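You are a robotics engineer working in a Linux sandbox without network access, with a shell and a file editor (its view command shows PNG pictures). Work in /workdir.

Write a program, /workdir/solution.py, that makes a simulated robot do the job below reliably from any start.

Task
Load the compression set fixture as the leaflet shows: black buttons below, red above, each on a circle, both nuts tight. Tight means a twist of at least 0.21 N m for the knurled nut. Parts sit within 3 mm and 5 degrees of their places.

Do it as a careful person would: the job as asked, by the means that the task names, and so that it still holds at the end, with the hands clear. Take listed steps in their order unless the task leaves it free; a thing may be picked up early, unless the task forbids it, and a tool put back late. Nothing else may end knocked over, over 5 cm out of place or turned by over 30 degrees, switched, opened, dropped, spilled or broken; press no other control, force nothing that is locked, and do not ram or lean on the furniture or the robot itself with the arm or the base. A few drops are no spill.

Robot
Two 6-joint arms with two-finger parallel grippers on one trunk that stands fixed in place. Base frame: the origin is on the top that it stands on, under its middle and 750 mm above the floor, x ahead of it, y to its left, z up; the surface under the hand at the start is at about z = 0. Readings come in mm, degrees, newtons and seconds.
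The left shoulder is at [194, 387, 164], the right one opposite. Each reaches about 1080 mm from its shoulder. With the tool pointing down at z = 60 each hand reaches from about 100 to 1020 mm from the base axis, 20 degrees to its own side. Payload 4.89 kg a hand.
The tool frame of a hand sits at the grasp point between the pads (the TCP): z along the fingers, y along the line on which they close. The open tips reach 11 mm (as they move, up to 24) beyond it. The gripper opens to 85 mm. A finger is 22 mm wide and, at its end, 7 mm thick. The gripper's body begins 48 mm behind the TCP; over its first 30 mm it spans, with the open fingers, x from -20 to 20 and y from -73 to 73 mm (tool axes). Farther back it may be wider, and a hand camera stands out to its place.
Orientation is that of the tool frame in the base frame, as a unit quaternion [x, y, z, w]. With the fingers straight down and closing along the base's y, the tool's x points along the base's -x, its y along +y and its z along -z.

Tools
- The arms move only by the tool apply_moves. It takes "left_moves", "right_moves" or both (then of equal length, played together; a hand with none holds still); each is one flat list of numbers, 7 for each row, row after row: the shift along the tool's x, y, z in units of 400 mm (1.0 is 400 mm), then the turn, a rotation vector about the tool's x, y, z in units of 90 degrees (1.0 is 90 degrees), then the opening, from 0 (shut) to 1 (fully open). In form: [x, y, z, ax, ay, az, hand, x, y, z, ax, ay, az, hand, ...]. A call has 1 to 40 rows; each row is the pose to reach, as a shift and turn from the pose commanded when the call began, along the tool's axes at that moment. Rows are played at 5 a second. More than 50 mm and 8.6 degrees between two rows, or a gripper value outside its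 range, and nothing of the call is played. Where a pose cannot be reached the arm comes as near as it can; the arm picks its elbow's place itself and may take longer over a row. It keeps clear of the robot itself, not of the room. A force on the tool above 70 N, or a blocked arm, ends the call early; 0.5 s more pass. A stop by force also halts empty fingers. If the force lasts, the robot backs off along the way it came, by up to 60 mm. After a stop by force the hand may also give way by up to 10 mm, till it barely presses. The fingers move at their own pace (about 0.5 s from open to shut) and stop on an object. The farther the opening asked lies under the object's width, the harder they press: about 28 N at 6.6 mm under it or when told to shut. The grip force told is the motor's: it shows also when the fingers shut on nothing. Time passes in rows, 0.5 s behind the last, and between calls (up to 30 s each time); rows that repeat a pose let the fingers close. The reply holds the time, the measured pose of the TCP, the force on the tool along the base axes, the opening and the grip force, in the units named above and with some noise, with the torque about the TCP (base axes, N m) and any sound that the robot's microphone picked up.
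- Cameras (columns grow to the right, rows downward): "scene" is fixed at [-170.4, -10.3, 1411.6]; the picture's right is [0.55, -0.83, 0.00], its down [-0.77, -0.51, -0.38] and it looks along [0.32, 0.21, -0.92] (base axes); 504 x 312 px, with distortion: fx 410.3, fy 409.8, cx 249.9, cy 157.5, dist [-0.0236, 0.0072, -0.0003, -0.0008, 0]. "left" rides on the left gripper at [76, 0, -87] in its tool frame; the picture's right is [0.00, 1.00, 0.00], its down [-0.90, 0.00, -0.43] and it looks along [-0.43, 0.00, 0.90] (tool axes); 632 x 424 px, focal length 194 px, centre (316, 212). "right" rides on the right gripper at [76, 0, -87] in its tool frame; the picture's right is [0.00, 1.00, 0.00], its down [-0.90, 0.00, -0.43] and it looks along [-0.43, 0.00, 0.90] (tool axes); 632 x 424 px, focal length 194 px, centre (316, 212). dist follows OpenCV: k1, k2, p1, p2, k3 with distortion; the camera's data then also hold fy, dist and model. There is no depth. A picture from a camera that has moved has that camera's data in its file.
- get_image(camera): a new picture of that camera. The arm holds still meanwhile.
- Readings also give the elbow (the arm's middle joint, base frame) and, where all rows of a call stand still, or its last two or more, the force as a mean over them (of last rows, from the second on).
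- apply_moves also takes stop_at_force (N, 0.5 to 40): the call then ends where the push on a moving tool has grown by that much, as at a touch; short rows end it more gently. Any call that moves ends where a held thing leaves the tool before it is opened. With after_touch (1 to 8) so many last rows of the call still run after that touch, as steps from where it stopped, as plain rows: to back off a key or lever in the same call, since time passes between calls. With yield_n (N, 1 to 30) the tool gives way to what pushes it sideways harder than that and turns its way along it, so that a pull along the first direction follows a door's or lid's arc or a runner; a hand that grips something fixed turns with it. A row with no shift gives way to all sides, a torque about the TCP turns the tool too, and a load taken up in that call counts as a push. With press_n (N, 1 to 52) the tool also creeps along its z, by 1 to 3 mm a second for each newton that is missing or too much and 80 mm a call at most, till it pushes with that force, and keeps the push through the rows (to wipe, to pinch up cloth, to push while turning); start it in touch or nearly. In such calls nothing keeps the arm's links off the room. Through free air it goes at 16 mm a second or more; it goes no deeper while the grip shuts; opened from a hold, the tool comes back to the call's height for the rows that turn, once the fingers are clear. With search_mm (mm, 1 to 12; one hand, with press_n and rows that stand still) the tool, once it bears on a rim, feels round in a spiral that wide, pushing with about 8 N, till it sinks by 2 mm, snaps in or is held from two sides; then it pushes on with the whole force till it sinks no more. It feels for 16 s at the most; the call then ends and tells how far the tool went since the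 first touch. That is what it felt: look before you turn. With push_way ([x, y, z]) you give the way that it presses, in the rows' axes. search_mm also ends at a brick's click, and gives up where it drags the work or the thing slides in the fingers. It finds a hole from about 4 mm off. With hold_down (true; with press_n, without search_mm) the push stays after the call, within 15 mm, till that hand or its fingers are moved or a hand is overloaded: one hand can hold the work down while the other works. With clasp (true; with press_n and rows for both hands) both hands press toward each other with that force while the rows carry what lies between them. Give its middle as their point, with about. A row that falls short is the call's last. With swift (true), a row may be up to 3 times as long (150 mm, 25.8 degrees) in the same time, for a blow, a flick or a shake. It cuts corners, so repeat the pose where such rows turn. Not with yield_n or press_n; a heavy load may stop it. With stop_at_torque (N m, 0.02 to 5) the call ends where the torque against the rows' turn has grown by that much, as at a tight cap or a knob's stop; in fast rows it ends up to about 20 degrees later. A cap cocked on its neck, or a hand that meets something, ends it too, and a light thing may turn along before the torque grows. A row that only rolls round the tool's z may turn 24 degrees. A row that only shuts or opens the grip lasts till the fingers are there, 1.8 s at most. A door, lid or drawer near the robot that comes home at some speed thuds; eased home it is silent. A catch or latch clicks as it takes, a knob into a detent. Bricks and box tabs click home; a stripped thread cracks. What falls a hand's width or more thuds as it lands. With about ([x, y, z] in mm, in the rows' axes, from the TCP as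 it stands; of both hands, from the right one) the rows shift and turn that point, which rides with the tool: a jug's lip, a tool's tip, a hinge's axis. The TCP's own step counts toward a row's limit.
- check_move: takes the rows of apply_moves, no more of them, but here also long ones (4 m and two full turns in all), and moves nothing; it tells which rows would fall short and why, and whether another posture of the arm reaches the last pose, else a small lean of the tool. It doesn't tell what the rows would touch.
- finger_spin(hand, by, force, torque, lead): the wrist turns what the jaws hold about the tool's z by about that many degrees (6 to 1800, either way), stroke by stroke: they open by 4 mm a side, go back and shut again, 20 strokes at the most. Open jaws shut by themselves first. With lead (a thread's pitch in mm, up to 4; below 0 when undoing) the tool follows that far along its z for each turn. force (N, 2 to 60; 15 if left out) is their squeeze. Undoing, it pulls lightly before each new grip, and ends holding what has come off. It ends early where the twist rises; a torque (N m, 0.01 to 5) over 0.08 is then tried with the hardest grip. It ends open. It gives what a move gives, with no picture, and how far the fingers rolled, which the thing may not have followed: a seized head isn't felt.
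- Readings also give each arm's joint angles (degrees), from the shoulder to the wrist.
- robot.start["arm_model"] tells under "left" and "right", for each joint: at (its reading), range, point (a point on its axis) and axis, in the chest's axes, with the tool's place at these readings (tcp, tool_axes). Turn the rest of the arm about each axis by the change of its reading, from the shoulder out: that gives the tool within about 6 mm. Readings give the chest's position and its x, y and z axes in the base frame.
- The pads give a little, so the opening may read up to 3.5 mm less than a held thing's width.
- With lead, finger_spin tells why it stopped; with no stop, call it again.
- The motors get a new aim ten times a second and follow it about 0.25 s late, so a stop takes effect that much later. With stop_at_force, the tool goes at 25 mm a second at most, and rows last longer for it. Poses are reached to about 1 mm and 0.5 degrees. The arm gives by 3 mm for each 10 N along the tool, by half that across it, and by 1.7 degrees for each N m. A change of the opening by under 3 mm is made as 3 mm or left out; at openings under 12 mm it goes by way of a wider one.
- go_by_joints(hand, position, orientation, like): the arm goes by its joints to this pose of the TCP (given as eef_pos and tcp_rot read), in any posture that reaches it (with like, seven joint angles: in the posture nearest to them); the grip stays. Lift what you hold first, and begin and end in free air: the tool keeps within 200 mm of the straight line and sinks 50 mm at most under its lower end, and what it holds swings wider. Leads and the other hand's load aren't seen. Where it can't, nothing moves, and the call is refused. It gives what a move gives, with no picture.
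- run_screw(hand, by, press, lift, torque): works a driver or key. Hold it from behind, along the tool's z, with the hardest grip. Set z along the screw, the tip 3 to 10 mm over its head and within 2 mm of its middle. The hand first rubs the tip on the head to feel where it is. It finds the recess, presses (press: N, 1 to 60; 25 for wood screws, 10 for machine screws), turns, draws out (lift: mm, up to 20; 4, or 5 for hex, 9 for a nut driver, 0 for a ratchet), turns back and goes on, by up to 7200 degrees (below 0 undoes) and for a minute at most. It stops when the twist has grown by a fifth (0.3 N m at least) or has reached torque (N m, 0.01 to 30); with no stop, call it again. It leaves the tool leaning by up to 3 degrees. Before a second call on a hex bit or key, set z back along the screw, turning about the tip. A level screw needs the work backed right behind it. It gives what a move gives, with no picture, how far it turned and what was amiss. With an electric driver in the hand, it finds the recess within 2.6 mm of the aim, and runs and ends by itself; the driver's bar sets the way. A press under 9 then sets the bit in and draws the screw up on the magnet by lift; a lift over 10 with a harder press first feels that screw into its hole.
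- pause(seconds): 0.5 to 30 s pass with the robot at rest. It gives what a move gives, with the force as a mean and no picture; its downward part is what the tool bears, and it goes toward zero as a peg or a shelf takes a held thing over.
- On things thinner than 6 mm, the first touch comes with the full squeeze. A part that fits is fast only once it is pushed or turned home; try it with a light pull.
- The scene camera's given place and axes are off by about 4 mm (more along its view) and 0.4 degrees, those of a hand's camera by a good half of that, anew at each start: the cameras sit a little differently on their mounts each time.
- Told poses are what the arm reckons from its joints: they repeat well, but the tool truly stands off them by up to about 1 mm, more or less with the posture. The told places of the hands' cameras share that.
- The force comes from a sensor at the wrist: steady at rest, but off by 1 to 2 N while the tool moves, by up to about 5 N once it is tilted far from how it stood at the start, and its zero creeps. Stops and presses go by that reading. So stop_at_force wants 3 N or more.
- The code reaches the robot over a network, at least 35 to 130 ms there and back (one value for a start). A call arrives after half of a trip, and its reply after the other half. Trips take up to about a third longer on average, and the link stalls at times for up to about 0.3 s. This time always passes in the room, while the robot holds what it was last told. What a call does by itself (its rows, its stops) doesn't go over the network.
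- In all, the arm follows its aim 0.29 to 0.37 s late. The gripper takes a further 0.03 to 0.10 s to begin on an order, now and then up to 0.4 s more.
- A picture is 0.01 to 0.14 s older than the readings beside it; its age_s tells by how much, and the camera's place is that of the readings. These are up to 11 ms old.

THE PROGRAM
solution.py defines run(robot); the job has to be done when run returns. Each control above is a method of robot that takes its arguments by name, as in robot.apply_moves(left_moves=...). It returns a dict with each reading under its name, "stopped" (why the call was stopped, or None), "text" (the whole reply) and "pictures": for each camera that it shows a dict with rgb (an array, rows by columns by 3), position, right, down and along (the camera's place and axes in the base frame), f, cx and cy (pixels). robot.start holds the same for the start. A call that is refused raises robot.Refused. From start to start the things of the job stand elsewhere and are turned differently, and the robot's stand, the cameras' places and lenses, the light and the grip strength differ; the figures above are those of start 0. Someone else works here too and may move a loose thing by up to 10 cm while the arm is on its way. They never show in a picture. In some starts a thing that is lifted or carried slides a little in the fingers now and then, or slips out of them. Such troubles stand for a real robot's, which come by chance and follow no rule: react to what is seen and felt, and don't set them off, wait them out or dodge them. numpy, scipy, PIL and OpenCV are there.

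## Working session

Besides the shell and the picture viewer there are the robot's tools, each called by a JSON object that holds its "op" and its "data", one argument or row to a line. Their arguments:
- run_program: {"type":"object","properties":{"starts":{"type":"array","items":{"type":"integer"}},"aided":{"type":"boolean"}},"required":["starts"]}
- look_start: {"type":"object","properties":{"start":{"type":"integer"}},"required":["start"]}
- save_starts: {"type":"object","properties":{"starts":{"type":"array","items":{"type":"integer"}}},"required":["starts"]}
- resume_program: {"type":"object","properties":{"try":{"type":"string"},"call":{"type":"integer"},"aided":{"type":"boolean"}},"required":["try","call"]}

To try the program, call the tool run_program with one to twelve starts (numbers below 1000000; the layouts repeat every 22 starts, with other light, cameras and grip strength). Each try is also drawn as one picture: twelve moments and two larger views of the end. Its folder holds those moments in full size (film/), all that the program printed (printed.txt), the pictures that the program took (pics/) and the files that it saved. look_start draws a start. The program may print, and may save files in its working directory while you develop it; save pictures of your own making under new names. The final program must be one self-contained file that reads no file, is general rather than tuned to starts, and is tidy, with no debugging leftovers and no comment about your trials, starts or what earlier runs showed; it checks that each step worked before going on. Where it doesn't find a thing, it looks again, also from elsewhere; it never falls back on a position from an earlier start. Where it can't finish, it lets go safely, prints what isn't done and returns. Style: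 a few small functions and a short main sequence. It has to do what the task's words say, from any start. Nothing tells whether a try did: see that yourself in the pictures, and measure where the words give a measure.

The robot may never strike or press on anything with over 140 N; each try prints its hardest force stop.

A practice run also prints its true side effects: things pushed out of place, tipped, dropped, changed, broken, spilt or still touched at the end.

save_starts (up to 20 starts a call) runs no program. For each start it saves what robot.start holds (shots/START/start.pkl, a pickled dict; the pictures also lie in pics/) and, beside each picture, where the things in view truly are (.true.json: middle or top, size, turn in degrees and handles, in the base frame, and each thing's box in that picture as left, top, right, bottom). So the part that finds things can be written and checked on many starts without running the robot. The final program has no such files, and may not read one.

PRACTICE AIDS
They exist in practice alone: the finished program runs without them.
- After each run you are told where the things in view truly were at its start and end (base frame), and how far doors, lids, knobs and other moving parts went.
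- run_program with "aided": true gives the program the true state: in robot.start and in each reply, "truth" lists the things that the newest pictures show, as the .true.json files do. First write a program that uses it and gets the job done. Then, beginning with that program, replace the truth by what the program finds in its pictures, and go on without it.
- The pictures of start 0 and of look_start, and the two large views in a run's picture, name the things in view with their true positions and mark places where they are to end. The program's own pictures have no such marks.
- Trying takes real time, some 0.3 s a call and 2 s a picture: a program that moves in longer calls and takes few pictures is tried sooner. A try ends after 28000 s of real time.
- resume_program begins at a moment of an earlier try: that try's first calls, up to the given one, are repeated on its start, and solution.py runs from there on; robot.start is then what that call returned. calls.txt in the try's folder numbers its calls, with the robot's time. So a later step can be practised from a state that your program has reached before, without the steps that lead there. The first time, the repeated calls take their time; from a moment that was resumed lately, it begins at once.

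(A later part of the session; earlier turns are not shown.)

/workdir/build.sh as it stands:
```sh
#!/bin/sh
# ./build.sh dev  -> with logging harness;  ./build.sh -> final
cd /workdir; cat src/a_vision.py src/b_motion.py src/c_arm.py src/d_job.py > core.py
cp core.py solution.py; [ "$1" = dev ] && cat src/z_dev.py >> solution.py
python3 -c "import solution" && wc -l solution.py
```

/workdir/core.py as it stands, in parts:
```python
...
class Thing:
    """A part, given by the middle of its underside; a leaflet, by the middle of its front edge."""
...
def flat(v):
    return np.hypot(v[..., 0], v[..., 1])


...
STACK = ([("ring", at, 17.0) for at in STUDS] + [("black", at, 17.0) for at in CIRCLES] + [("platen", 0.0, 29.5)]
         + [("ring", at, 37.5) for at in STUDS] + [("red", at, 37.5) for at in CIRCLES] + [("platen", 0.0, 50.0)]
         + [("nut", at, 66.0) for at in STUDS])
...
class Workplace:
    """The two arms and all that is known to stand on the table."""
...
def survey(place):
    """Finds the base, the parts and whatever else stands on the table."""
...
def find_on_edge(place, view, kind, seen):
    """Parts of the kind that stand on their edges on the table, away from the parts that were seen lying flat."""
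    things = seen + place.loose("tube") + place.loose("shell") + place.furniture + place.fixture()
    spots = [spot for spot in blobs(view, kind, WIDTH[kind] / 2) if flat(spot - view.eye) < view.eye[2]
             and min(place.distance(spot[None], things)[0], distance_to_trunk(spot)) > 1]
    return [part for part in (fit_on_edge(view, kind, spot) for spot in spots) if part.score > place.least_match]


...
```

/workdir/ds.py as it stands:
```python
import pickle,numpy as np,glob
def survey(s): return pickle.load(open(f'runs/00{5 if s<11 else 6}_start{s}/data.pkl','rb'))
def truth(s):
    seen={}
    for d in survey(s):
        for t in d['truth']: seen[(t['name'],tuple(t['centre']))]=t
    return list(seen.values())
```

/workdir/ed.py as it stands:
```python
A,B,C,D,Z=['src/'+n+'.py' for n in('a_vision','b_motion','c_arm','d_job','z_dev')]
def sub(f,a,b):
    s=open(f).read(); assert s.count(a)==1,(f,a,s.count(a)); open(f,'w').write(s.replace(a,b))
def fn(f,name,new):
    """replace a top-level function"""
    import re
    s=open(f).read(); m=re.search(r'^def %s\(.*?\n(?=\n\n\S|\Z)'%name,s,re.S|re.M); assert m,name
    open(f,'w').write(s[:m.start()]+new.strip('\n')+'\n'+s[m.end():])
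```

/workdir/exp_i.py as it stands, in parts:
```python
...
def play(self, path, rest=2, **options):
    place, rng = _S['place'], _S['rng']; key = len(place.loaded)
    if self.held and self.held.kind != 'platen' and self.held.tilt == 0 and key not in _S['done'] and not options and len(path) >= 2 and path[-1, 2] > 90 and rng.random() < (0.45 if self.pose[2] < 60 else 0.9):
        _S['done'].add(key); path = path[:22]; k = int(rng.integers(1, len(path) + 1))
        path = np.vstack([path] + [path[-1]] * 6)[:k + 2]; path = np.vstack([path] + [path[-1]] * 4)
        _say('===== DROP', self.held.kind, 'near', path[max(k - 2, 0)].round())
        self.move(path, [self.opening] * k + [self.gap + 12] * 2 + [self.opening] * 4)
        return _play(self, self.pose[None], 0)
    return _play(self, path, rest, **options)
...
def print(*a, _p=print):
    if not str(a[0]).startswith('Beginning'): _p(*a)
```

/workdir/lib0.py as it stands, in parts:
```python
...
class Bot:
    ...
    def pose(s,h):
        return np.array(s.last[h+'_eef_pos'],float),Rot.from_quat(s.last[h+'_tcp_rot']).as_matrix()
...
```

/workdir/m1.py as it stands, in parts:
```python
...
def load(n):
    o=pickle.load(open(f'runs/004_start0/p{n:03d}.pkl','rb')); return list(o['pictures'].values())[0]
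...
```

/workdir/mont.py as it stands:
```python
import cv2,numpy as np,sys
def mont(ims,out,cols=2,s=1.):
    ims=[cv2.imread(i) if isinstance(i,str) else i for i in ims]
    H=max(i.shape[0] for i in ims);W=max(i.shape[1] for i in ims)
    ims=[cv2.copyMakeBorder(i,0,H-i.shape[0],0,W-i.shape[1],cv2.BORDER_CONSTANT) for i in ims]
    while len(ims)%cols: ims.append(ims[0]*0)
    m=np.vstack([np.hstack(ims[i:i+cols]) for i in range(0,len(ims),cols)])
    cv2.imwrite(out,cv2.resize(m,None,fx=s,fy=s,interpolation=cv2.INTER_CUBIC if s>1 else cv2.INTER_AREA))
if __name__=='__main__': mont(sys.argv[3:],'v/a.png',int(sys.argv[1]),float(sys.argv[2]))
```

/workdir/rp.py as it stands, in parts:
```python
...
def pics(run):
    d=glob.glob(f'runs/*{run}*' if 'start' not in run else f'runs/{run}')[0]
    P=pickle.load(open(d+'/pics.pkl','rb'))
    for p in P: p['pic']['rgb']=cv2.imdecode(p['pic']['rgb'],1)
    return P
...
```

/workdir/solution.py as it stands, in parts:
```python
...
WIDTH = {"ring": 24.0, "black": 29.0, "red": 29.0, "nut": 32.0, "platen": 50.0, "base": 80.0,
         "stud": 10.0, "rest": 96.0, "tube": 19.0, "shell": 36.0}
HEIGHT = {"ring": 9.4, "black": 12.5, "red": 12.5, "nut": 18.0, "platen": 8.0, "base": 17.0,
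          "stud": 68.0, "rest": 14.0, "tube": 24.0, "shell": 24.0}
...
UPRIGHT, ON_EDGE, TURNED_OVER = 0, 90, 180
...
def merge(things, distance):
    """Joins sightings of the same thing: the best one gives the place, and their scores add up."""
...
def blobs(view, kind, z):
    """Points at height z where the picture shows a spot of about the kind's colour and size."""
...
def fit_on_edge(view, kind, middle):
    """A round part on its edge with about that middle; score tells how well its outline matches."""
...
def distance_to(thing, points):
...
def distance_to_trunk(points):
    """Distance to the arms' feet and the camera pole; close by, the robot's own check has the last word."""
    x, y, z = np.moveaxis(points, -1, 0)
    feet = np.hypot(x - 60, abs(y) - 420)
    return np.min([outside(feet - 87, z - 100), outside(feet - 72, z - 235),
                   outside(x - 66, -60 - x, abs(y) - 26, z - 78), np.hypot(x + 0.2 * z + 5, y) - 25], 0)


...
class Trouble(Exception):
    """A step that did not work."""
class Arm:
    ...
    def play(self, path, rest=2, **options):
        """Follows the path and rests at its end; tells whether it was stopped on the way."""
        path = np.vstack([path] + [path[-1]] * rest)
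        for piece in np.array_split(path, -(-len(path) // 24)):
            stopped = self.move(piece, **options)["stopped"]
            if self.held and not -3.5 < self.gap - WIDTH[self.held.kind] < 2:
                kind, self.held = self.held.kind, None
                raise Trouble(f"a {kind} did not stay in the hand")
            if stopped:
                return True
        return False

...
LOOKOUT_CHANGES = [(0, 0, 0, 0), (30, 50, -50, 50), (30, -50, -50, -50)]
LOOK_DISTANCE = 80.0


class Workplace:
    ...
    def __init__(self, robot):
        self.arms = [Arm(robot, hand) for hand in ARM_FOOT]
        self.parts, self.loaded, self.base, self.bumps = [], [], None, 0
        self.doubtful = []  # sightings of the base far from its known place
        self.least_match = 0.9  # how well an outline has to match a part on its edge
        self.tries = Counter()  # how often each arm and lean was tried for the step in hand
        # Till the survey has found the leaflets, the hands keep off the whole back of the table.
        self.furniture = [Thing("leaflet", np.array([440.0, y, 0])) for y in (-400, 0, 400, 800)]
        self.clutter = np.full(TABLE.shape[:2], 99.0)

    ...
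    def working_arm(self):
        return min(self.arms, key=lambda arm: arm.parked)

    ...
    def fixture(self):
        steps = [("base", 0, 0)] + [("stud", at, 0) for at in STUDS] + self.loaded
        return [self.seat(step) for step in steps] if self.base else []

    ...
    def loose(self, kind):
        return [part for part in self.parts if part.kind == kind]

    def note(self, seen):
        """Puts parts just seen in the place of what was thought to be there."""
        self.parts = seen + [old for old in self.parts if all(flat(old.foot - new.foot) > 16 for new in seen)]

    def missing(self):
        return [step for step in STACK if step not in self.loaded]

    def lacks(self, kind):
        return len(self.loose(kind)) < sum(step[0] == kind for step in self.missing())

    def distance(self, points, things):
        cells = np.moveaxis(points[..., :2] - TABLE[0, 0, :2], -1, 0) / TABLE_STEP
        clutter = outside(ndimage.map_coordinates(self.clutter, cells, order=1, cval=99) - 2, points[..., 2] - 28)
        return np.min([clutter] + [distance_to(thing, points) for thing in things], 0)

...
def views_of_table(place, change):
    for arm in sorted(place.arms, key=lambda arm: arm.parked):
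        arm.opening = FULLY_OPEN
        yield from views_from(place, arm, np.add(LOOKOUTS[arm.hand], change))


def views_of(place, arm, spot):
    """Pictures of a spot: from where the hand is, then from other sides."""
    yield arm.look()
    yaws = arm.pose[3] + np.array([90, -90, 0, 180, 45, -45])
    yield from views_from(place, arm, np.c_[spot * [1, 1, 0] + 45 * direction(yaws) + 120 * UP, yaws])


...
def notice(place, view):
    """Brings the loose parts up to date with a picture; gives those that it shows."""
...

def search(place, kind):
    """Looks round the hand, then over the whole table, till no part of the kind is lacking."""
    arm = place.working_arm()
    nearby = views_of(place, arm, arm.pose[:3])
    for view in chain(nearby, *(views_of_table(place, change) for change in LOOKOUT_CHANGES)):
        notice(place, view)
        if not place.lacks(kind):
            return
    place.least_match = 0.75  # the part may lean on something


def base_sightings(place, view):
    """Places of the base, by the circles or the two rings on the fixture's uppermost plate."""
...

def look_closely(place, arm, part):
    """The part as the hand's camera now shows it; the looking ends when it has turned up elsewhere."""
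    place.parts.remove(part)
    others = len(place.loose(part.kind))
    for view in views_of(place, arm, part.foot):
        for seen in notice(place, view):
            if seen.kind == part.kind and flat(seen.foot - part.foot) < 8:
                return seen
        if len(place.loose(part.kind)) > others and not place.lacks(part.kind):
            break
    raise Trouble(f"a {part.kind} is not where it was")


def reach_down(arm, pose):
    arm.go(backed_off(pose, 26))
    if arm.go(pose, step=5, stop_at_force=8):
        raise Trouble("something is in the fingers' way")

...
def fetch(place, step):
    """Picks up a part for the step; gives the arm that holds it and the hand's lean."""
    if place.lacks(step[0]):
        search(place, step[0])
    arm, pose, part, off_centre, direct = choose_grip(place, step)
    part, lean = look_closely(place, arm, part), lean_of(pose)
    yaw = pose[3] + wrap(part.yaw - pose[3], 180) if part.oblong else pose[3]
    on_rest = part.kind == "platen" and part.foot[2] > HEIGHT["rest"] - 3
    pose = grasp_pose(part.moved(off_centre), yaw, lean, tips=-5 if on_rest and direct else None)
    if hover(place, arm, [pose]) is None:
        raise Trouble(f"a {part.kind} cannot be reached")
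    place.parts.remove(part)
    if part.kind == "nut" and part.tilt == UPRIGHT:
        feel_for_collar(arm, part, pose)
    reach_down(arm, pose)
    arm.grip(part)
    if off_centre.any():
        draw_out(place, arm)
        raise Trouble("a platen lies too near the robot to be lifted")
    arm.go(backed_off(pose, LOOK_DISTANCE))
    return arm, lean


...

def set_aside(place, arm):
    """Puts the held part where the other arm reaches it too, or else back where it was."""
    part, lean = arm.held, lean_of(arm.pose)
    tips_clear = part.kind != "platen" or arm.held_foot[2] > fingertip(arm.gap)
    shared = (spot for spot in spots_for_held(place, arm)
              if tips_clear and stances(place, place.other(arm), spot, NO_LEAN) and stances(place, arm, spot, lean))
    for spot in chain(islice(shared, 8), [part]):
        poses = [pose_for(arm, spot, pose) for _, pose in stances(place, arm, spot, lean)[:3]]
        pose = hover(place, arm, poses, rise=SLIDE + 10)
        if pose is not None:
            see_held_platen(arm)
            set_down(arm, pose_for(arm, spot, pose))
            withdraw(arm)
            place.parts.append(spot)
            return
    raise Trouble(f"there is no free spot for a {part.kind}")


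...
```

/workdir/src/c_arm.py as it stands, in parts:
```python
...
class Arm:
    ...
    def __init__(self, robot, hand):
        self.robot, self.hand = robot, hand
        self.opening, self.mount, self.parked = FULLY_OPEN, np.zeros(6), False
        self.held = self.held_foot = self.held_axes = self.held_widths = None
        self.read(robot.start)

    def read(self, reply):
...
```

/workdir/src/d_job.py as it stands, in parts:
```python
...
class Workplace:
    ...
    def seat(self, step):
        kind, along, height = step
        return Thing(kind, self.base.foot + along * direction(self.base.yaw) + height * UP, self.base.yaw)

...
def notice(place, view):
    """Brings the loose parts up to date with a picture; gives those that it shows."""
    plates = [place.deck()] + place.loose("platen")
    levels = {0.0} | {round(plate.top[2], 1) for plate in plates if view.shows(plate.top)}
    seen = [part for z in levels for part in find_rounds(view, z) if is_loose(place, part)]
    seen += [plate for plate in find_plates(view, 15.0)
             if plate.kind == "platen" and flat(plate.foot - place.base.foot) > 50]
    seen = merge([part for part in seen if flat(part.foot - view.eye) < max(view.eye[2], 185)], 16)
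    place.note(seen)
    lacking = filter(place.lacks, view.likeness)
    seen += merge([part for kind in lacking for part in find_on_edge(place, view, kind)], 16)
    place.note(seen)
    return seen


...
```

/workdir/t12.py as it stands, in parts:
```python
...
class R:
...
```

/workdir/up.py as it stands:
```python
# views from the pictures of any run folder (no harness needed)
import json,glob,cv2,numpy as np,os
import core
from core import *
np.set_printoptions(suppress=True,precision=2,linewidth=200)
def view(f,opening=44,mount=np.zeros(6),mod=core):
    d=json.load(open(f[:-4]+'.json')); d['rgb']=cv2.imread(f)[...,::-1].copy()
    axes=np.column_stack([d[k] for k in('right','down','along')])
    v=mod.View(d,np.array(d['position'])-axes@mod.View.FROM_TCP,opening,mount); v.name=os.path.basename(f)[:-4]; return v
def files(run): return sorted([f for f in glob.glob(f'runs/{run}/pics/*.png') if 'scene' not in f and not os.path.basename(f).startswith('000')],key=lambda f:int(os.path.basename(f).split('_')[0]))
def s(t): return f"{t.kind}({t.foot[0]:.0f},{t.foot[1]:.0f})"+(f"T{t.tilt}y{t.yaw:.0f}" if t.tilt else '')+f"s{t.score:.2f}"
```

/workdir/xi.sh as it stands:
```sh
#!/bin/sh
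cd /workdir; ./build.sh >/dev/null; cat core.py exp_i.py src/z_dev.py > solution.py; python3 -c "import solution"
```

```bash
cd /workdir; ./build.sh >/dev/null; cp final_v2.py solution.py; sed -n 1,25p t12.py; python3 - <<'EOF'
import pickle
P=pickle.load(open('/workdir/runs/041_start91/pics.pkl','rb'))
print(len(P)); 
for t in P[30]['truth']: print(t)
print([ (i,len(p['truth'] or []),p['stack'][-1][0]) for i,p in enumerate(P)])
EOF
```

```text
# offline: survey on stored pictures + planning per layout
import core,time,sys,pickle
from core import *
from ds import *
np.set_printoptions(suppress=True,precision=1,linewidth=200)
class R:
    start={f'{h}_{k}':v for h,p in(('left',[282,761,304]),('right',[470,59,279])) for k,v in(('eef_pos',p),('tcp_rot',[0,1,0,0]),('opening',85),('grip_force',0),('ft_torque',[0,0,0]),('contact_force',[0,0,0]))}
def build(s):
    place=Workplace(R()); V=[View(d['pic'],np.array(d['pos'],float),85,np.zeros(6)) for d in survey_(s)]
    core.views_of_table=lambda p,c: V if c==(0,0,0,0) else print('   extra round') or []
    core.survey(place); return place
import ds; survey_=ds.survey
if __name__=='__main__':
  out={}
  for s in range(22):
    t=time.time(); place=build(s); T=truth(s)
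    err=[min(flat(p.foot-x['centre']) for x in T) for p in place.parts+[place.base]]
    print(s,f'{time.time()-t:.1f}s',{k:len(place.loose(k)) for k in('ring','black','red','nut','platen')},'maxerr',round(max(err),1),'platen z',[round(p.foot[2],1) for p in place.loose('platen')],'base yaw',round(place.base.yaw))
    out[s]=(place.base,place.parts,place.furniture,place.clutter)
  pickle.dump(out,open('places.pkl','wb'))
95
{'name': 'fixture base', 'centre': [290.0, 345.0, 34.0], 'size': [200.0, 80.0, 68.0], 'yaw': -90.0, 'tilt': 0, 'foot_top_z': [0.0, 68.0]}
{'name': 'set button', 'centre': [86.0, 2.0, 6.0], 'size': [29.0, 29.0, 12.0], 'yaw': -87.0, 'tilt': 0, 'foot_top_z': [0.0, 13.0]}
{'name': 'set button', 'centre': [190.0, 344.0, 6.0], 'size': [29.0, 29.0, 12.0], 'yaw': -173.0, 'tilt': 0, 'foot_top_z': [0.0, 13.0]}
{'name': 'set button', 'centre': [333.0, 333.0, 100.0], 'size': [29.0, 29.0, 12.0], 'yaw': -99.0, 'tilt': 1, 'foot_top_z': [94.0, 107.0]}
{'name': 'spacer ring', 'centre': [447.0, 70.0, 5.0], 'size': [24.0, 24.0, 9.0], 'yaw': 58.0, 'tilt': 0, 'foot_top_z': [0.0, 9.0]}
{'name': 'spacer ring', 'centre': [290.0, 421.0, 22.0], 'size': [24.0, 24.0, 9.0], 'yaw': 76.0, 'tilt': 0, 'foot_top_z': [17.0, 26.0]}
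{'name': 'platen', 'centre': [319.0, 605.0, 18.0], 'size': [188.0, 50.0, 8.0], 'yaw': -69.0, 'tilt': 0, 'foot_top_z': [14.0, 22.0]}
{'name': 'set button', 'centre': [442.0, 404.0, 6.0], 'size': [29.0, 29.0, 12.0], 'yaw': 76.0, 'tilt': 0, 'foot_top_z': [0.0, 13.0]}
{'name': 'set button', 'centre': [177.0, 446.0, 6.0], 'size': [29.0, 29.0, 12.0], 'yaw': -50.0, 'tilt': 0, 'foot_top_z': [0.0, 13.0]}
{'name': 'set button', 'centre': [193.0, 198.0, 6.0], 'size': [29.0, 29.0, 12.0], 'yaw': -34.0, 'tilt': 0, 'foot_top_z': [0.0, 13.0]}
{'name': 'spacer ring', 'centre': [327.0, 207.0, 5.0], 'size': [24.0, 24.0, 9.0], 'yaw': -3.0, 'tilt': 0, 'foot_top_z': [0.0, 9.0]}
{'name': 'spacer ring', 'centre': [291.0, 269.0, 22.0], 'size': [24.0, 24.0, 9.0], 'yaw': 173.0, 'tilt': 0, 'foot_top_z': [17.0, 26.0]}
{'name': 'platen', 'centre': [409.0, 639.0, 18.0], 'size': [188.0, 50.0, 8.0], 'yaw': -69.0, 'tilt': 0, 'foot_top_z': [14.0, 22.0]}
{'name': 'knurled nut', 'centre': [135.0, 528.0, 9.0], 'size': [32.0, 32.0, 18.0], 'yaw': 71.0, 'tilt': 0, 'foot_top_z': [0.0, 18.0]}
{'name': 'knurled nut', 'centre': [203.0, 261.0, 9.0], 'size': [32.0, 32.0, 18.0], 'yaw': -152.0, 'tilt': 0, 'foot_top_z': [0.0, 18.0]}
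{'name': 'leaflet', 'centre': [595.0, 388.0, 133.0], 'size': [420.0, 193.0, 265.0], 'yaw': -93.0, 'tilt': 0, 'foot_top_z': [0.0, 265.0]}
[(0, 16, 'survey'), (1, 16, 'survey'), (2, 16, 'survey'), (3, 16, 'survey'), (4, 16, 'survey'), (5, 16, 'survey'), (6, 16, 'survey'), (7, 16, 'survey'), (8, 16, 'calibrate'), (9, 16, 'calibrate'), (10, 16, 'calibrate'), (11, 16, 'calibrate'), (12, 16, 'calibrate'), (13, 16, 'calibrate'), (14, 16, 'calibrate'), (15, 16, 'calibrate'), (16, 16, 'calibrate'), (17, 16, 'calibrate'), (18, 16, 'calibrate'), (19, 16, 'calibrate'), (20, 16, 'look_closely'), (21, 16, 'deliver'), (22, 16, 'deliver'), (23, 16, 'inspect'), (24, 16, 'inspect'), (25, 16, 'look_closely'), (26, 16, 'deliver'), (27, 16, 'inspect'), (28, 16, 'look_closely'), (29, 16, 'deliver'), (30, 16, 'deliver'), (31, 16, 'inspect'), (32, 16, 'inspect'), (33, 16, 'look_closely'), (34, 16, 'deliver'), (35, 16, 'deliver'), (36, 16, 'inspect'), (37, 16, 'look_closely'), (38, 16, 'deliver'), (39, 16, 'deliver'), (40, 16, 'deliver'), (41, 16, 'inspect'), (42, 16, 'inspect'), (43, 16, 'inspect'), (44, 16, 'look_closely'), (45, 16, 'deliver'), (46, 16, 'deliver'), (47, 16, 'see_held_platen'), (48, 16, 'inspect'), (49, 16, 'look_closely'), (50, 16, 'deliver'), (51, 16, 'deliver'), (52, 16, 'inspect'), (53, 16, 'look_closely'), (54, 16, 'deliver'), (55, 16, 'deliver'), (56, 16, 'inspect'), (57, 16, 'look_closely'), (58, 16, 'regroup'), (59, 16, 'look_closely'), (60, 16, 'deliver'), (61, 16, 'deliver'), (62, 16, 'inspect'), (63, 16, 'look_closely'), (64, 16, 'deliver'), (65, 16, 'deliver'), (66, 16, 'inspect'), (67, 16, 'inspect'), (68, 16, 'look_closely'), (69, 16, 'deliver'), (70, 16, 'deliver'), (71, 16, 'inspect'), (72, 16, 'inspect'), (73, 16, 'look_closely'), (74, 16, 'deliver'), (75, 16,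 'deliver'), (76, 16, 'see_held_platen'), (77, 16, 'inspect'), (78, 16, 'look_closely'), (79, 16, 'deliver'), (80, 16, 'deliver'), (81, 16, 'inspect'), (82, 16, 'look_closely'), (83, 16, 'deliver'), (84, 16, 'deliver'), (85, 16, 'inspect'), (86, 16, 'run_down'), (87, 16, 'run_down'), (88, 16, 'nip_up'), (89, 16, 'nip_up'), (90, 16, 'nip_up'), (91, 16, 'nip_up'), (92, 16, 'nip_up'), (93, 16, 'inspect'), (94, 16, 'check_buttons')]
```

```bash
cd /workdir; cat > t55.py <<'EOF'
# on-edge phantoms on run pictures
import sys,glob,core,pickle
from t12 import R
from core import *
from rp import pics,view
from up import s
out=[]
for d in sorted(sum([glob.glob(f'runs/{r}*') for r in sys.argv[1:]],[])):
    P=pics(d[5:]); place=Workplace(R()); V=[view(p) for p in P if p['stack'][-1][0]=='survey']
    core.views_of_table=lambda p,c: V if c==(0,0,0,0) else []
    survey(place); first=list(place.parts); n=0; ph=[]; hit=[]
    for i,p in enumerate(P):
        if p['held'] or not p['truth'] or len(p['truth'])<14 or p['stack'][-1][0] in('calibrate','check_buttons','nip_up','run_down'): continue
        if p['stack'][-1][0] in ('inspect','look_closely') and i%3: continue
        T=[t for t in p['truth'] if t['name'].split()[-1] in('button','ring','nut')]
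        edge=[np.array(t['centre']) for t in T if 60<t['tilt']<120]
        place.parts=[q for q in first if q.kind in('tube','shell')]+[Thing({'button':'red'}.get(k:=t['name'].split()[-1],k),np.r_[t['centre'][:2],0]) for t in T if t['centre'][2]<12 and not 60<t['tilt']<120]
        place.parts+=[Thing('platen',np.r_[t['centre'][:2],14],t['yaw']) for t in p['truth'] if t['name']=='platen' and t['centre'][2]<20]
        place.loaded=STACK[:p['loaded']]; place.least_match=.5
        if p['base']: place.base=Thing(**p['base'])
        v=view(p); n+=1
        for k in('ring','black','red','nut'):
            for f in find_on_edge(place,v,k):
                (hit if any(flat(f.foot-e)<12 for e in edge) else ph).append((i,f))
    print(d,n,'phantoms',[f"{i}:{s(f)}" for i,f in sorted(ph,key=lambda x:-x[1].score)[:5]],len(ph),'hits',[f"{f.kind[0]}{f.score:.2f}" for i,f in hit],flush=True)
EOF
(timeout 550 python3 t55.py 036 037 > a.txt &  timeout 550 python3 t55.py 041 048 038 > b.txt; wait); cat a.txt b.txt
```

```text
runs/036_start49 27 phantoms ['24:black(357,552)T90y0s0.71', '22:black(326,453)T90y15s0.68', '21:black(326,453)T90y15s0.67', '2:ring(372,516)T90y155s0.66', '4:black(420,-206)T90y75s0.65'] 28 hits []
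runs/036_start53 24 phantoms ['3:nut(411,-341)T90y175s0.88', '3:black(411,-341)T90y10s0.86', '63:black(308,91)T90y15s0.86', '51:black(306,92)T90y15s0.78', '57:ring(303,94)T90y100s0.75'] 53 hits []
runs/036_start54 29 phantoms ['3:ring(757,204)T90y155s0.77', '54:black(331,403)T90y35s0.76', '2:black(254,523)T90y30s0.73', '3:ring(721,106)T90y50s0.73', '6:black(243,326)T90y175s0.71'] 43 hits []
runs/036_start57 19 phantoms ['3:nut(413,-289)T90y160s0.84', '2:ring(398,619)T90y155s0.74', '30:ring(160,340)T90y170s0.74', '30:ring(382,391)T90y155s0.73', '1:ring(404,405)T90y80s0.71'] 27 hits []
runs/036_start58 18 phantoms ['3:nut(409,-291)T90y160s0.85', '3:black(408,-297)T90y30s0.81', '0:ring(284,205)T90y100s0.66', '3:nut(744,188)T90y15s0.65', '6:black(245,314)T90y0s0.64'] 37 hits []
runs/037_start59 19 phantoms ['3:nut(738,148)T90y100s0.81', '3:black(737,147)T90y95s0.80', '3:black(811,160)T90y100s0.79', '3:ring(709,381)T90y155s0.78', '3:black(777,154)T90y100s0.77'] 27 hits []
runs/037_start60 18 phantoms ['6:black(289,434)T90y20s0.76', '6:black(241,327)T90y0s0.72', '1:ring(372,622)T90y105s0.71', '3:red(740,138)T90y100s0.70', '1:ring(282,603)T90y100s0.69'] 31 hits []
runs/037_start62 33 phantoms ['3:nut(407,-286)T90y165s0.87', '3:black(406,-290)T90y20s0.81', '57:black(270,464)T90y90s0.75', '66:ring(184,326)T90y50s0.75', '48:ring(182,328)T90y65s0.72'] 84 hits []
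runs/037_start64 19 phantoms ['3:nut(405,-290)T90y160s0.82', '3:black(404,-297)T90y30s0.78', '2:black(252,491)T90y10s0.73', '7:black(170,351)T90y110s0.72', '2:nut(250,490)T90y15s0.67'] 49 hits []
runs/037_start65 19 phantoms ['6:ring(297,452)T90y100s0.85', '3:black(680,-37)T90y25s0.80', '3:nut(675,-32)T90y45s0.70', '6:black(243,323)T90y170s0.68', '3:red(765,16)T90y80s0.67'] 38 hits []
runs/038_start111 31 phantoms ['3:nut(409,-282)T90y160s0.85', '2:black(189,532)T90y0s0.85', '2:black(284,539)T90y5s0.80', '117:nut(235,261)T90y105s0.76', '3:nut(735,189)T90y15s0.70'] 43 hits []
runs/038_start34 18 phantoms ['45:black(148,-39)T90y0s0.89', '3:ring(341,443)T90y140s0.88', '6:black(151,-34)T90y5s0.81', '6:ring(204,532)T90y160s0.77', '3:ring(739,229)T90y160s0.74'] 31 hits []
runs/038_start69 21 phantoms ['3:nut(411,-287)T90y0s0.82', '3:black(411,-291)T90y15s0.81', '1:black(243,403)T90y5s0.74', '3:nut(734,185)T90y15s0.67', '6:black(241,327)T90y0s0.67'] 32 hits []
runs/038_start73 17 phantoms ['3:nut(408,-287)T90y0s0.83', '3:black(408,-292)T90y20s0.80', '69:ring(271,261)T90y70s0.74', '2:ring(396,543)T90y130s0.73', '54:ring(272,260)T90y60s0.72'] 35 hits []
runs/038_start85 43 phantoms ['3:nut(406,-295)T90y5s0.84', '28:nut(408,-291)T90y5s0.83', '28:black(407,-296)T90y20s0.81', '84:ring(290,80)T90y115s0.77', '24:ring(127,344)T90y170s0.77'] 145 hits []
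runs/041_start111 18 phantoms ['2:black(189,531)T90y0s0.85', '2:black(284,539)T90y5s0.82', '63:ring(373,407)T90y165s0.70', '3:nut(735,188)T90y15s0.67', '3:nut(837,223)T90y20s0.66'] 26 hits []
runs/041_start69 19 phantoms ['45:nut(379,-119)T90y95s0.85', '45:black(379,-119)T90y95s0.81', '3:nut(412,-286)T90y165s0.80', '3:black(411,-292)T90y20s0.79', '1:black(243,403)T90y5s0.75'] 28 hits []
runs/041_start91 22 phantoms ['27:black(296,238)T90y10s0.85', '3:nut(411,-285)T90y165s0.84', '3:black(410,-289)T90y25s0.80', '33:ring(209,280)T90y75s0.70', '3:nut(738,189)T90y15s0.69'] 39 hits []
runs/041_start95 31 phantoms ['3:nut(409,-289)T90y165s0.82', '3:black(408,-296)T90y25s0.79', '2:ring(398,543)T90y135s0.77', '75:ring(275,260)T90y55s0.77', '66:ring(273,259)T90y60s0.77'] 55 hits []
runs/048_start23 51 phantoms ['3:nut(409,-281)T90y160s0.84', '3:black(408,-286)T90y25s0.82', '2:black(187,533)T90y5s0.82', '2:black(282,540)T90y5s0.81', '118:ring(380,432)T90y60s0.80'] 45 hits ['b0.96', 'n0.88']
runs/048_start237 35 phantoms ['3:nut(412,-283)T90y165s0.85', '3:black(411,-289)T90y25s0.80', '57:black(321,515)T90y140s0.75', '5:black(371,-37)T90y170s0.70', '57:nut(321,512)T90y145s0.70'] 71 hits ['r0.96']
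runs/048_start239 100 phantoms ['181:nut(409,-289)T90y160s0.85', '177:nut(409,-289)T90y160s0.85', '184:nut(409,-289)T90y160s0.85', '182:nut(409,-289)T90y160s0.84', '180:nut(409,-289)T90y160s0.84'] 167 hits ['r0.94', 'r0.96', 'r0.97', 'r0.97', 'r0.98', 'r0.97', 'r0.98', 'r0.98', 'r0.98', 'r0.96', 'n0.72', 'r0.97', 'b0.71', 'r0.97', 'b0.72', 'r0.97', 'b0.72', 'r0.97', 'b0.72', 'r0.97', 'b0.72', 'r0.97', 'b0.73', 'r0.97', 'b0.72', 'r0.97', 'b0.73', 'r0.97', 'b0.73', 'r0.97', 'b0.72', 'r0.97', 'b0.73', 'r0.94', 'r0.95', 'r0.98', 'r0.98', 'r0.98', 'r0.67', 'r0.95']
runs/048_start241 42 phantoms ['3:black(682,-33)T90y25s0.81', '3:ring(741,149)T90y155s0.81', '3:ring(771,66)T90y35s0.76', '2:ring(264,422)T90y70s0.74', '3:ring(733,-21)T90y35s0.73'] 64 hits []
runs/048_start34 42 phantoms ['3:ring(341,443)T90y65s0.88', '42:ring(718,259)T90y165s0.82', '53:ring(719,240)T90y165s0.81', '6:black(152,-35)T90y5s0.81', '40:black(150,-39)T90y5s0.80'] 57 hits []
```

```bash
cd /workdir; cat > e2.py <<'EOF'
from ed import *
sub(D,'''        self.least_match = 0.9  # how well an outline has to match a part on its edge
''','')
sub(D,'''LOOK_DISTANCE = 80.0
''','''LOOK_DISTANCE = 80.0
CLOSE_MATCH, ROUGH_MATCH = 0.9, 0.7  # with the outline of a part on its edge; one that leans matches only roughly
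''')
fn(D,'find_on_edge','''
def find_on_edge(place, view, kind, match):
    """Round parts of the kind that stand on their edges on the table, where nothing else is known to stand."""
    things = [part for part in place.parts if part.tilt != ON_EDGE] + place.furniture + place.fixture()
    solids = [thing for thing in things if thing.kind != "leaflet"]
    spots = [spot for spot in blobs(view, kind, WIDTH[kind] / 2) if flat(spot - view.eye) < view.eye[2]
             and min(place.distance(spot[None], things)[0], distance_to_trunk(spot)) > 1]
    return [part for part in (fit_on_edge(view, kind, spot) for spot in spots) if part.score > match
            and all(distance_to(thing, part.foot) > HEIGHT[kind] / 2 - 1.5 for thing in solids)]
''')
sub(D,"for part in find_on_edge(place, view, kind)], 16)","for part in find_on_edge(place, view, kind, CLOSE_MATCH)], 16)")
fn(D,'search','''
def search(place, kind):
    """Looks round the hand, then over the whole table, till no part of the kind is lacking."""
    arm, leaning = place.working_arm(), []
    nearby = views_of(place, arm, arm.pose[:3])
    for view in chain(nearby, *(views_of_table(place, change) for change in LOOKOUT_CHANGES)):
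        notice(place, view)
        if not place.lacks(kind):
            return
        leaning += find_on_edge(place, view, kind, ROUGH_MATCH) if kind != "platen" else []
    place.note(sorted(merge(leaning, 16), key=lambda part: -part.score)[:1])
''')
fn(D,'look_closely','''
def look_closely(place, arm, part):
    """The part as the hand's camera now shows it; the looking ends when it has turned up elsewhere."""
    place.parts.remove(part)
    others = len(place.loose(part.kind))
    for view in views_of(place, arm, part.foot):
        sightings = notice(place, view)
        sightings += find_on_edge(place, view, part.kind, ROUGH_MATCH) if part.tilt == ON_EDGE else []
        for seen in sightings:
            if seen.kind == part.kind and flat(seen.foot - part.foot) < 8:
                place.note([seen])
                return seen
        if len(place.loose(part.kind)) > others and not place.lacks(part.kind):
            break
    place.pass_over([part])
    raise Trouble(f"a {part.kind} is not where it was")
''')
sub(D,'''    def missing(self):
''','''    def pass_over(self, parts):
        """Forgets parts, so that they are sought anew; what seemed to be one on its edge counts as furniture."""
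        self.parts = [part for part in self.parts if part not in parts]
        self.furniture += [part for part in parts if part.tilt == ON_EDGE]

    def missing(self):
''')
sub(D,'''                set_aside(place, arm)
            return


def feel_for_collar''','''                set_aside(place, arm)
            return
    place.pass_over(parts)


def feel_for_collar''')
sub(D,'''    if part.kind == "nut" and part.tilt == UPRIGHT:
''','''    if part.kind == "nut" and part.tilt == UPRIGHT and any("nut" in each.lost for each in place.arms):
''')
sub(C,'''        self.held = self.held_foot = self.held_axes = self.held_widths = None
''','''        self.held = self.held_foot = self.held_axes = self.held_widths = None
        self.lost = []  # the kinds of the parts that did not stay in the hand
''')
sub(C,'''                kind, self.held = self.held.kind, None
                raise Trouble(f"a {kind} did not stay in the hand")
''','''                self.lost.append(self.held.kind)
                self.held = None
                raise Trouble(f"a {self.lost[-1]} did not stay in the hand")
''')
EOF
python3 e2.py; ./build.sh >/dev/null; cp final_v2.py solution.py; grep -n "least_match" src/*.py
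```

```text
(no output)
```

```bash
cd /workdir; cat > e3.py <<'EOF'
from ed import *
sub(D,'''    def pass_over(self, parts):
        """Forgets parts, so that they are sought anew; what seemed to be one on its edge counts as furniture."""
        self.parts = [part for part in self.parts if part not in parts]
        self.furniture += [part for part in parts if part.tilt == ON_EDGE]

''','')
sub(D,'''    place.pass_over([part])
''','')
sub(D,'''    place.pass_over(parts)
''','''    place.parts = [part for part in place.parts if part not in parts]  # they will be sought anew
''')
sub(D,"key=lambda part: -part.score)[:1])","key=lambda part: -part.score)[:3])")
sub('exp_i.py',"and path[-1, 2] > 90 and","and path[-1, 2] > 90 and flat(self.pose[:3] - place.seat(place.missing()[0]).foot) > 30 and")
sub('exp_i.py',"path = path[:22]; k = int(rng.integers(1, len(path) + 1))","path = path[:22]; far = np.flatnonzero(flat(path[:, :3] - place.seat(place.missing()[0]).foot) > 35); k = int(rng.integers(1, (far[-1] if len(far) else 0) + 2))")
EOF
python3 e3.py; ./xi.sh
```

```text
(no output)
```

{"op": "run_program", "data": {
  "starts": [239,34,241,21,41],
  "aided": true
}}

```text
start 239: the program ran to its end; ended at 1075 s after 674 calls; force stops 0; side effects: none; picture: runs/049_start239/film.png
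truly, at the start (base frame, mm): fixture base middle [290.0, 345.0, 34.0], turned -90.0 degrees; set button middle [125.0, 320.0, 6.0], turned 176.0 degrees; set button middle [370.0, 262.0, 6.0], turned -60.0 degrees; spacer ring middle [468.0, 350.0, 5.0], turned -166.0 degrees; spacer ring middle [522.0, 12.0, 5.0], turned -97.0 degrees; platen middle [291.0, 643.0, 18.0], turned -109.0 degrees; set button middle [299.0, 61.0, 6.0], turned 109.0 degrees; set button middle [388.0, 138.0, 6.0], turned -60.0 degrees; set button middle [348.0, 87.0, 6.0], turned -88.0 degrees; spacer ring middle [162.0, 371.0, 5.0], turned 158.0 degrees; platen middle [382.0, 612.0, 18.0], turned -109.0 degrees; knurled nut middle [316.0, 177.0, 9.0], turned -111.0 degrees; knurled nut middle [409.0, 425.0, 9.0], turned 17.0 degrees; rubber charge middle [380.0, -52.0, 6.0], turned -94.0 degrees; inner tube middle [310.0, -29.0, 12.0], turned -90.0 degrees; plate rest middle [337.0, 628.0, 7.0], turned -109.0 degrees
truly, at the end (base frame, mm): fixture base middle [290.0, 345.0, 34.0], turned -90.0 degrees; spacer ring middle [289.0, 269.0, 22.0], turned 131.0 degrees; platen middle [290.0, 345.0, 33.0], turned -90.0 degrees; spacer ring middle [290.0, 270.0, 42.0], turned 28.0 degrees; platen middle [290.0, 345.0, 54.0], turned -90.0 degrees; knurled nut middle [290.0, 421.0, 75.0], turned 162.0 degrees; knurled nut middle [290.0, 269.0, 74.0], turned -66.0 degrees; guide pin middle [415.0, -226.0, 50.0], turned -90.0 degrees; leaflet middle [599.0, -360.0, 133.0], turned -90.0 degrees; core pin middle [415.0, -278.0, 26.0], turned -90.0 degrees; core pin middle [415.0, -330.0, 26.0], turned -90.0 degrees; guide pin middle [415.0, -434.0, 50.0], turned -90.0 degrees; core pin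 middle [415.0, -382.0, 26.0], turned -90.0 degrees; pin block middle [415.0, -330.0, 10.0], turned -90.0 degrees; mould base middle [290.0, -330.0, 12.0], turned -90.0 degrees; rubber charge middle [380.0, -140.0, 6.0], turned -85.0 degrees
loaded 14 sim 1075s calls 674 pics 116 real 1143s

start 34: the program ran to its end; ended at 1474 s after 843 calls; force stops 0; side effects: none; picture: runs/049_start34/film.png
truly, at the start (base frame, mm): fixture base middle [150.0, 72.0, 34.0], turned 88.0 degrees; set button middle [230.0, -57.0, 6.0], turned 67.0 degrees; set button middle [426.0, 8.0, 6.0], turned -158.0 degrees; set button middle [316.0, 43.0, 6.0], turned 65.0 degrees; spacer ring middle [232.0, 273.0, 5.0], turned -75.0 degrees; spacer ring middle [303.0, 282.0, 5.0], turned 63.0 degrees; platen middle [262.0, 559.0, 18.0], turned -123.0 degrees; set button middle [189.0, 355.0, 6.0], turned 31.0 degrees; set button middle [264.0, 201.0, 6.0], turned 138.0 degrees; set button middle [324.0, 182.0, 6.0], turned -163.0 degrees; spacer ring middle [365.0, 126.0, 5.0], turned -166.0 degrees; spacer ring middle [389.0, 56.0, 5.0], turned -89.0 degrees; platen middle [343.0, 507.0, 18.0], turned -123.0 degrees; knurled nut middle [126.0, 228.0, 9.0], turned 49.0 degrees; knurled nut middle [309.0, 373.0, 9.0], turned 46.0 degrees; inner tube middle [310.0, -129.0, 12.0], turned -90.0 degrees
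truly, at the end (base frame, mm): fixture base middle [150.0, 72.0, 34.0], turned 88.0 degrees; platen middle [150.0, 72.0, 54.0], turned 88.0 degrees; platen middle [150.0, 72.0, 33.0], turned 88.0 degrees; knurled nut middle [147.0, -4.0, 75.0], turned -27.0 degrees; knurled nut middle [153.0, 148.0, 74.0], turned 87.0 degrees; guide pin middle [415.0, -326.0, 50.0], turned -90.0 degrees; core pin middle [415.0, -378.0, 26.0], turned -90.0 degrees; leaflet middle [599.0, -460.0, 133.0], turned -90.0 degrees; rubber charge middle [380.0, -240.0, 6.0], turned -85.0 degrees; core pin middle [415.0, -430.0, 26.0], turned -90.0 degrees; inner tube middle [310.0, -265.0, 12.0], turned -90.0 degrees; pin block middle [415.0, -430.0, 10.0], turned -90.0 degrees; inner tube middle [310.0, -197.0, 12.0], turned -90.0 degrees; rubber charge middle [380.0, -152.0, 6.0], turned -94.0 degrees; core pin middle [415.0, -482.0, 26.0], turned -90.0 degrees; guide pin middle [415.0, -534.0, 50.0], turned -90.0 degrees
loaded 14 sim 1474s calls 843 pics 114 real 2000s

start 241: the program ran to its end; ended at 1262 s after 792 calls; force stops 0; side effects: none; picture: runs/049_start241/film.png
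truly, at the start (base frame, mm): fixture base middle [290.0, 245.0, 34.0], turned -90.0 degrees; set button middle [180.0, 77.0, 6.0], turned 99.0 degrees; set button middle [160.0, 313.0, 6.0], turned 48.0 degrees; set button middle [349.0, 85.0, 6.0], turned 3.0 degrees; spacer ring middle [468.0, 287.0, 5.0], turned -62.0 degrees; spacer ring middle [270.0, 112.0, 5.0], turned -146.0 degrees; platen middle [332.0, 507.0, 18.0], turned -91.0 degrees; set button middle [400.0, 238.0, 6.0], turned -35.0 degrees; set button middle [372.0, 311.0, 6.0], turned -149.0 degrees; set button middle [303.0, -52.0, 6.0], turned 47.0 degrees; spacer ring middle [271.0, 408.0, 5.0], turned -9.0 degrees; spacer ring middle [419.0, 136.0, 5.0], turned 64.0 degrees; platen middle [428.0, 506.0, 18.0], turned -91.0 degrees; knurled nut middle [265.0, 41.0, 9.0], turned -71.0 degrees; knurled nut middle [191.0, 448.0, 9.0], turned -137.0 degrees; leaflet middle [612.0, 197.0, 133.0], turned -90.0 degrees
truly, at the end (base frame, mm): fixture base middle [290.0, 245.0, 34.0], turned -90.0 degrees; spacer ring middle [291.0, 169.0, 42.0], turned 106.0 degrees; platen middle [291.0, 245.0, 54.0], turned 90.0 degrees; platen middle [291.0, 245.0, 33.0], turned 90.0 degrees; knurled nut middle [291.0, 169.0, 74.0], turned 120.0 degrees; knurled nut middle [303.0, 537.0, 9.0], turned 81.0 degrees; guide pin middle [415.0, -326.0, 50.0], turned -90.0 degrees; core pin middle [415.0, -378.0, 26.0], turned -90.0 degrees; leaflet middle [599.0, -460.0, 133.0], turned -90.0 degrees; rubber charge middle [380.0, -240.0, 6.0], turned -85.0 degrees; core pin middle [415.0, -430.0, 26.0], turned -90.0 degrees; inner tube middle [310.0, -265.0, 12.0], turned -90.0 degrees; pin block middle [415.0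, -430.0, 10.0], turned -90.0 degrees; inner tube middle [310.0, -197.0, 12.0], turned -90.0 degrees; rubber charge middle [380.0, -152.0, 6.0], turned -94.0 degrees; core pin middle [415.0, -482.0, 26.0], turned -90.0 degrees
FAILED 13 no nut lay within easy reach
loaded 14 sim 1262s calls 792 pics 133 real 1327s

start 21: the program ran to its end; ended at 1364 s after 817 calls; force stops 0; side effects: none; picture: runs/049_start21/film.png
truly, at the start (base frame, mm): fixture base middle [290.0, 245.0, 34.0], turned -90.0 degrees; set button middle [180.0, 77.0, 6.0], turned 99.0 degrees; set button middle [160.0, 313.0, 6.0], turned 48.0 degrees; set button middle [349.0, 85.0, 6.0], turned 3.0 degrees; spacer ring middle [468.0, 287.0, 5.0], turned -62.0 degrees; spacer ring middle [270.0, 112.0, 5.0], turned -146.0 degrees; platen middle [332.0, 507.0, 18.0], turned -91.0 degrees; set button middle [400.0, 238.0, 6.0], turned -35.0 degrees; set button middle [372.0, 311.0, 6.0], turned -149.0 degrees; set button middle [303.0, -52.0, 6.0], turned 47.0 degrees; spacer ring middle [271.0, 408.0, 5.0], turned -9.0 degrees; spacer ring middle [419.0, 136.0, 5.0], turned 64.0 degrees; platen middle [428.0, 506.0, 18.0], turned -91.0 degrees; knurled nut middle [265.0, 41.0, 9.0], turned -71.0 degrees; knurled nut middle [191.0, 448.0, 9.0], turned -137.0 degrees; leaflet middle [612.0, 197.0, 133.0], turned -90.0 degrees
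truly, at the end (base frame, mm): fixture base middle [290.0, 245.0, 34.0], turned -90.0 degrees; platen middle [290.0, 244.0, 54.0], turned 90.0 degrees; platen middle [290.0, 245.0, 33.0], turned 90.0 degrees; knurled nut middle [290.0, 321.0, 75.0], turned -62.0 degrees; knurled nut middle [290.0, 169.0, 74.0], turned 42.0 degrees; guide pin middle [415.0, -326.0, 50.0], turned -90.0 degrees; core pin middle [415.0, -378.0, 26.0], turned -90.0 degrees; leaflet middle [599.0, -460.0, 133.0], turned -90.0 degrees; rubber charge middle [380.0, -240.0, 6.0], turned -85.0 degrees; core pin middle [415.0, -430.0, 26.0], turned -90.0 degrees; inner tube middle [310.0, -265.0, 12.0], turned -90.0 degrees; pin block middle [415.0, -430.0, 10.0], turned -90.0 degrees; inner tube middle [310.0, -197.0, 12.0], turned -90.0 degrees; rubber charge middle [380.0, -152.0, 6.0], turned -94.0 degrees; core pin middle [415.0, -482.0, 26.0], turned -90.0 degrees; guide pin middle [415.0, -534.0, 50.0], turned -90.0 degrees
loaded 14 sim 1364s calls 817 pics 126 real 1450s

start 41: the program ran to its end; ended at 1656 s after 1058 calls; force stops 0; side effects: none; picture: runs/049_start41/film.png
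truly, at the start (base frame, mm): fixture base middle [290.0, 345.0, 34.0], turned -90.0 degrees; set button middle [125.0, 320.0, 6.0], turned 176.0 degrees; set button middle [370.0, 262.0, 6.0], turned -60.0 degrees; set button middle [135.0, 196.0, 6.0], turned -105.0 degrees; spacer ring middle [468.0, 350.0, 5.0], turned -166.0 degrees; spacer ring middle [522.0, 12.0, 5.0], turned -97.0 degrees; platen middle [291.0, 643.0, 18.0], turned -109.0 degrees; set button middle [299.0, 61.0, 6.0], turned 109.0 degrees; set button middle [388.0, 138.0, 6.0], turned -60.0 degrees; set button middle [348.0, 87.0, 6.0], turned -88.0 degrees; spacer ring middle [162.0, 371.0, 5.0], turned 158.0 degrees; spacer ring middle [128.0, 98.0, 5.0], turned -100.0 degrees; platen middle [382.0, 612.0, 18.0], turned -109.0 degrees; knurled nut middle [316.0, 177.0, 9.0], turned -111.0 degrees; knurled nut middle [409.0, 425.0, 9.0], turned 17.0 degrees; inner tube middle [310.0, -29.0, 12.0], turned -90.0 degrees
truly, at the end (base frame, mm): fixture base middle [290.0, 345.0, 34.0], turned -90.0 degrees; spacer ring middle [290.0, 269.0, 22.0], turned 122.0 degrees; platen middle [290.0, 345.0, 54.0], turned -90.0 degrees; spacer ring middle [290.0, 269.0, 42.0], turned 122.0 degrees; platen middle [290.0, 345.0, 33.0], turned -90.0 degrees; knurled nut middle [290.0, 421.0, 75.0], turned -86.0 degrees; knurled nut middle [290.0, 269.0, 74.0], turned -100.0 degrees; guide pin middle [415.0, -226.0, 50.0], turned -92.0 degrees; leaflet middle [599.0, -360.0, 133.0], turned -90.0 degrees; core pin middle [415.0, -278.0, 26.0], turned -90.0 degrees; core pin middle [415.0, -330.0, 26.0], turned -90.0 degrees; guide pin middle [415.0, -434.0, 50.0], turned -90.0 degrees; core pin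 middle [415.0, -382.0, 26.0], turned -90.0 degrees; pin block middle [415.0, -330.0, 10.0], turned -90.0 degrees; mould base middle [290.0, -330.0, 12.0], turned -90.0 degrees; rubber charge middle [380.0, -140.0, 6.0], turned -85.0 degrees
loaded 14 sim 1656s calls 1058 pics 160 real 1728s
```

```bash
cd /workdir; cp final_v2.py solution.py; python3 t53.py 049 | sed 's/ ring\[[^]]*\]t1[78][0-9]//g' | cut -c1-200
```

```text
##### runs/049_start21

72 ring [468 287  65]
134 ring [405 167 125] ring[323, 279, 97]t12
204 black [344  99 125] button[337, 113, 15]t90
301 black [359  90  65] button[335, 93, 6]t180
419 black [159 313  65] button[246, 245, 99]t12
534 ring [335 184 135] S
627 ring [443 224 130] S
702 red [372 310  65]
760 red [324  88 133] button[360, 134, 6]t180
873 red [389 104  66] button[371, 86, 6]t180 | the seat of a pl
1083 nut [271  58 131] | lay within easy 
1175 nut [321 200 153] nut[384, 211, 9]t180
##### runs/049_start239

77 ring [466 350 125]
140 ring [529   4  66] | did not stay in 
226 black [222 265 125]
280 black [369 262  65] button[242, 346, 98]t12
396 black [134 303 125] button[249, 346, 95]t12 | did not stay in  S
575 ring [127  99  65] S ring[174, 288, 12]t90 | did not stay in 
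686 ring [179 360 220]
753 red [388 138  65]
807 red [299  60  65]
861 red [299  66  65]
978 nut [409 424 125]
##### runs/049_start241

76 ring [442 259 125] S
147 ring [426 295  66]
250 black [181  77 125]
370 black [159 313  65] | did not stay in  S
566 ring [475 262  65]
624 ring [281 405  66]
691 red [372 310  65] button[362, 300, 15]t90
746 red [304 -53  65] button[362, 300, 15]t90
904 red [420 309 125]
1010 nut [287 122 154] nut[288, -29, 9]t180 | did not stay in  | lay within easy  S | lay within easy  | lay within easy  | lay within easy  | lay within easy  | lay within easy  | lay within easy  | 
##### runs/049_start34
 | did not stay in 
91 ring [288 119  65] ring[276, 119, 12]t90
196 ring [271 120 125]
254 black [427   7  65]
315 black [272  43 125]
389 black [196  69 125] button[224, 70, 6]t180
543 ring [237 121  65]
601 ring [240 265  66]
669 red [262 104 133]
723 red [265 201  65]
793 red [179 286 130]
918 nut [273 101 157] nut[200, 55, 18]t129 | did not stay in 
1099 nut [256  37 132] | does not take it
##### runs/049_start41

77 ring [467 350 125]
144 ring [445 301 125] S | did not stay in  | did not stay in  | is not where it  | did not stay in  S
342 black [135 196  65] ring[342, 284, 12]t90
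400 black [374 250 125] ring[342, 284, 12]t90
463 black [131 310  66] ring[342, 284, 12]t90 | something is in 
620 ring [179 361 182] ring[342, 284, 12]t90 | is not where it  R | lay within easy 
801 ring [235 168  66]
863 red [389 138 125] button[353, 190, 14]t90
918 red [348  87  65] button[353, 190, 14]t90 | something is in  | something is in  | something is in  | something is in  | something is in  | something is in  | something is in 
1333 red [360 294 136] S
1452 nut [409 426  65]
1530 nut [332 247 137] S
```

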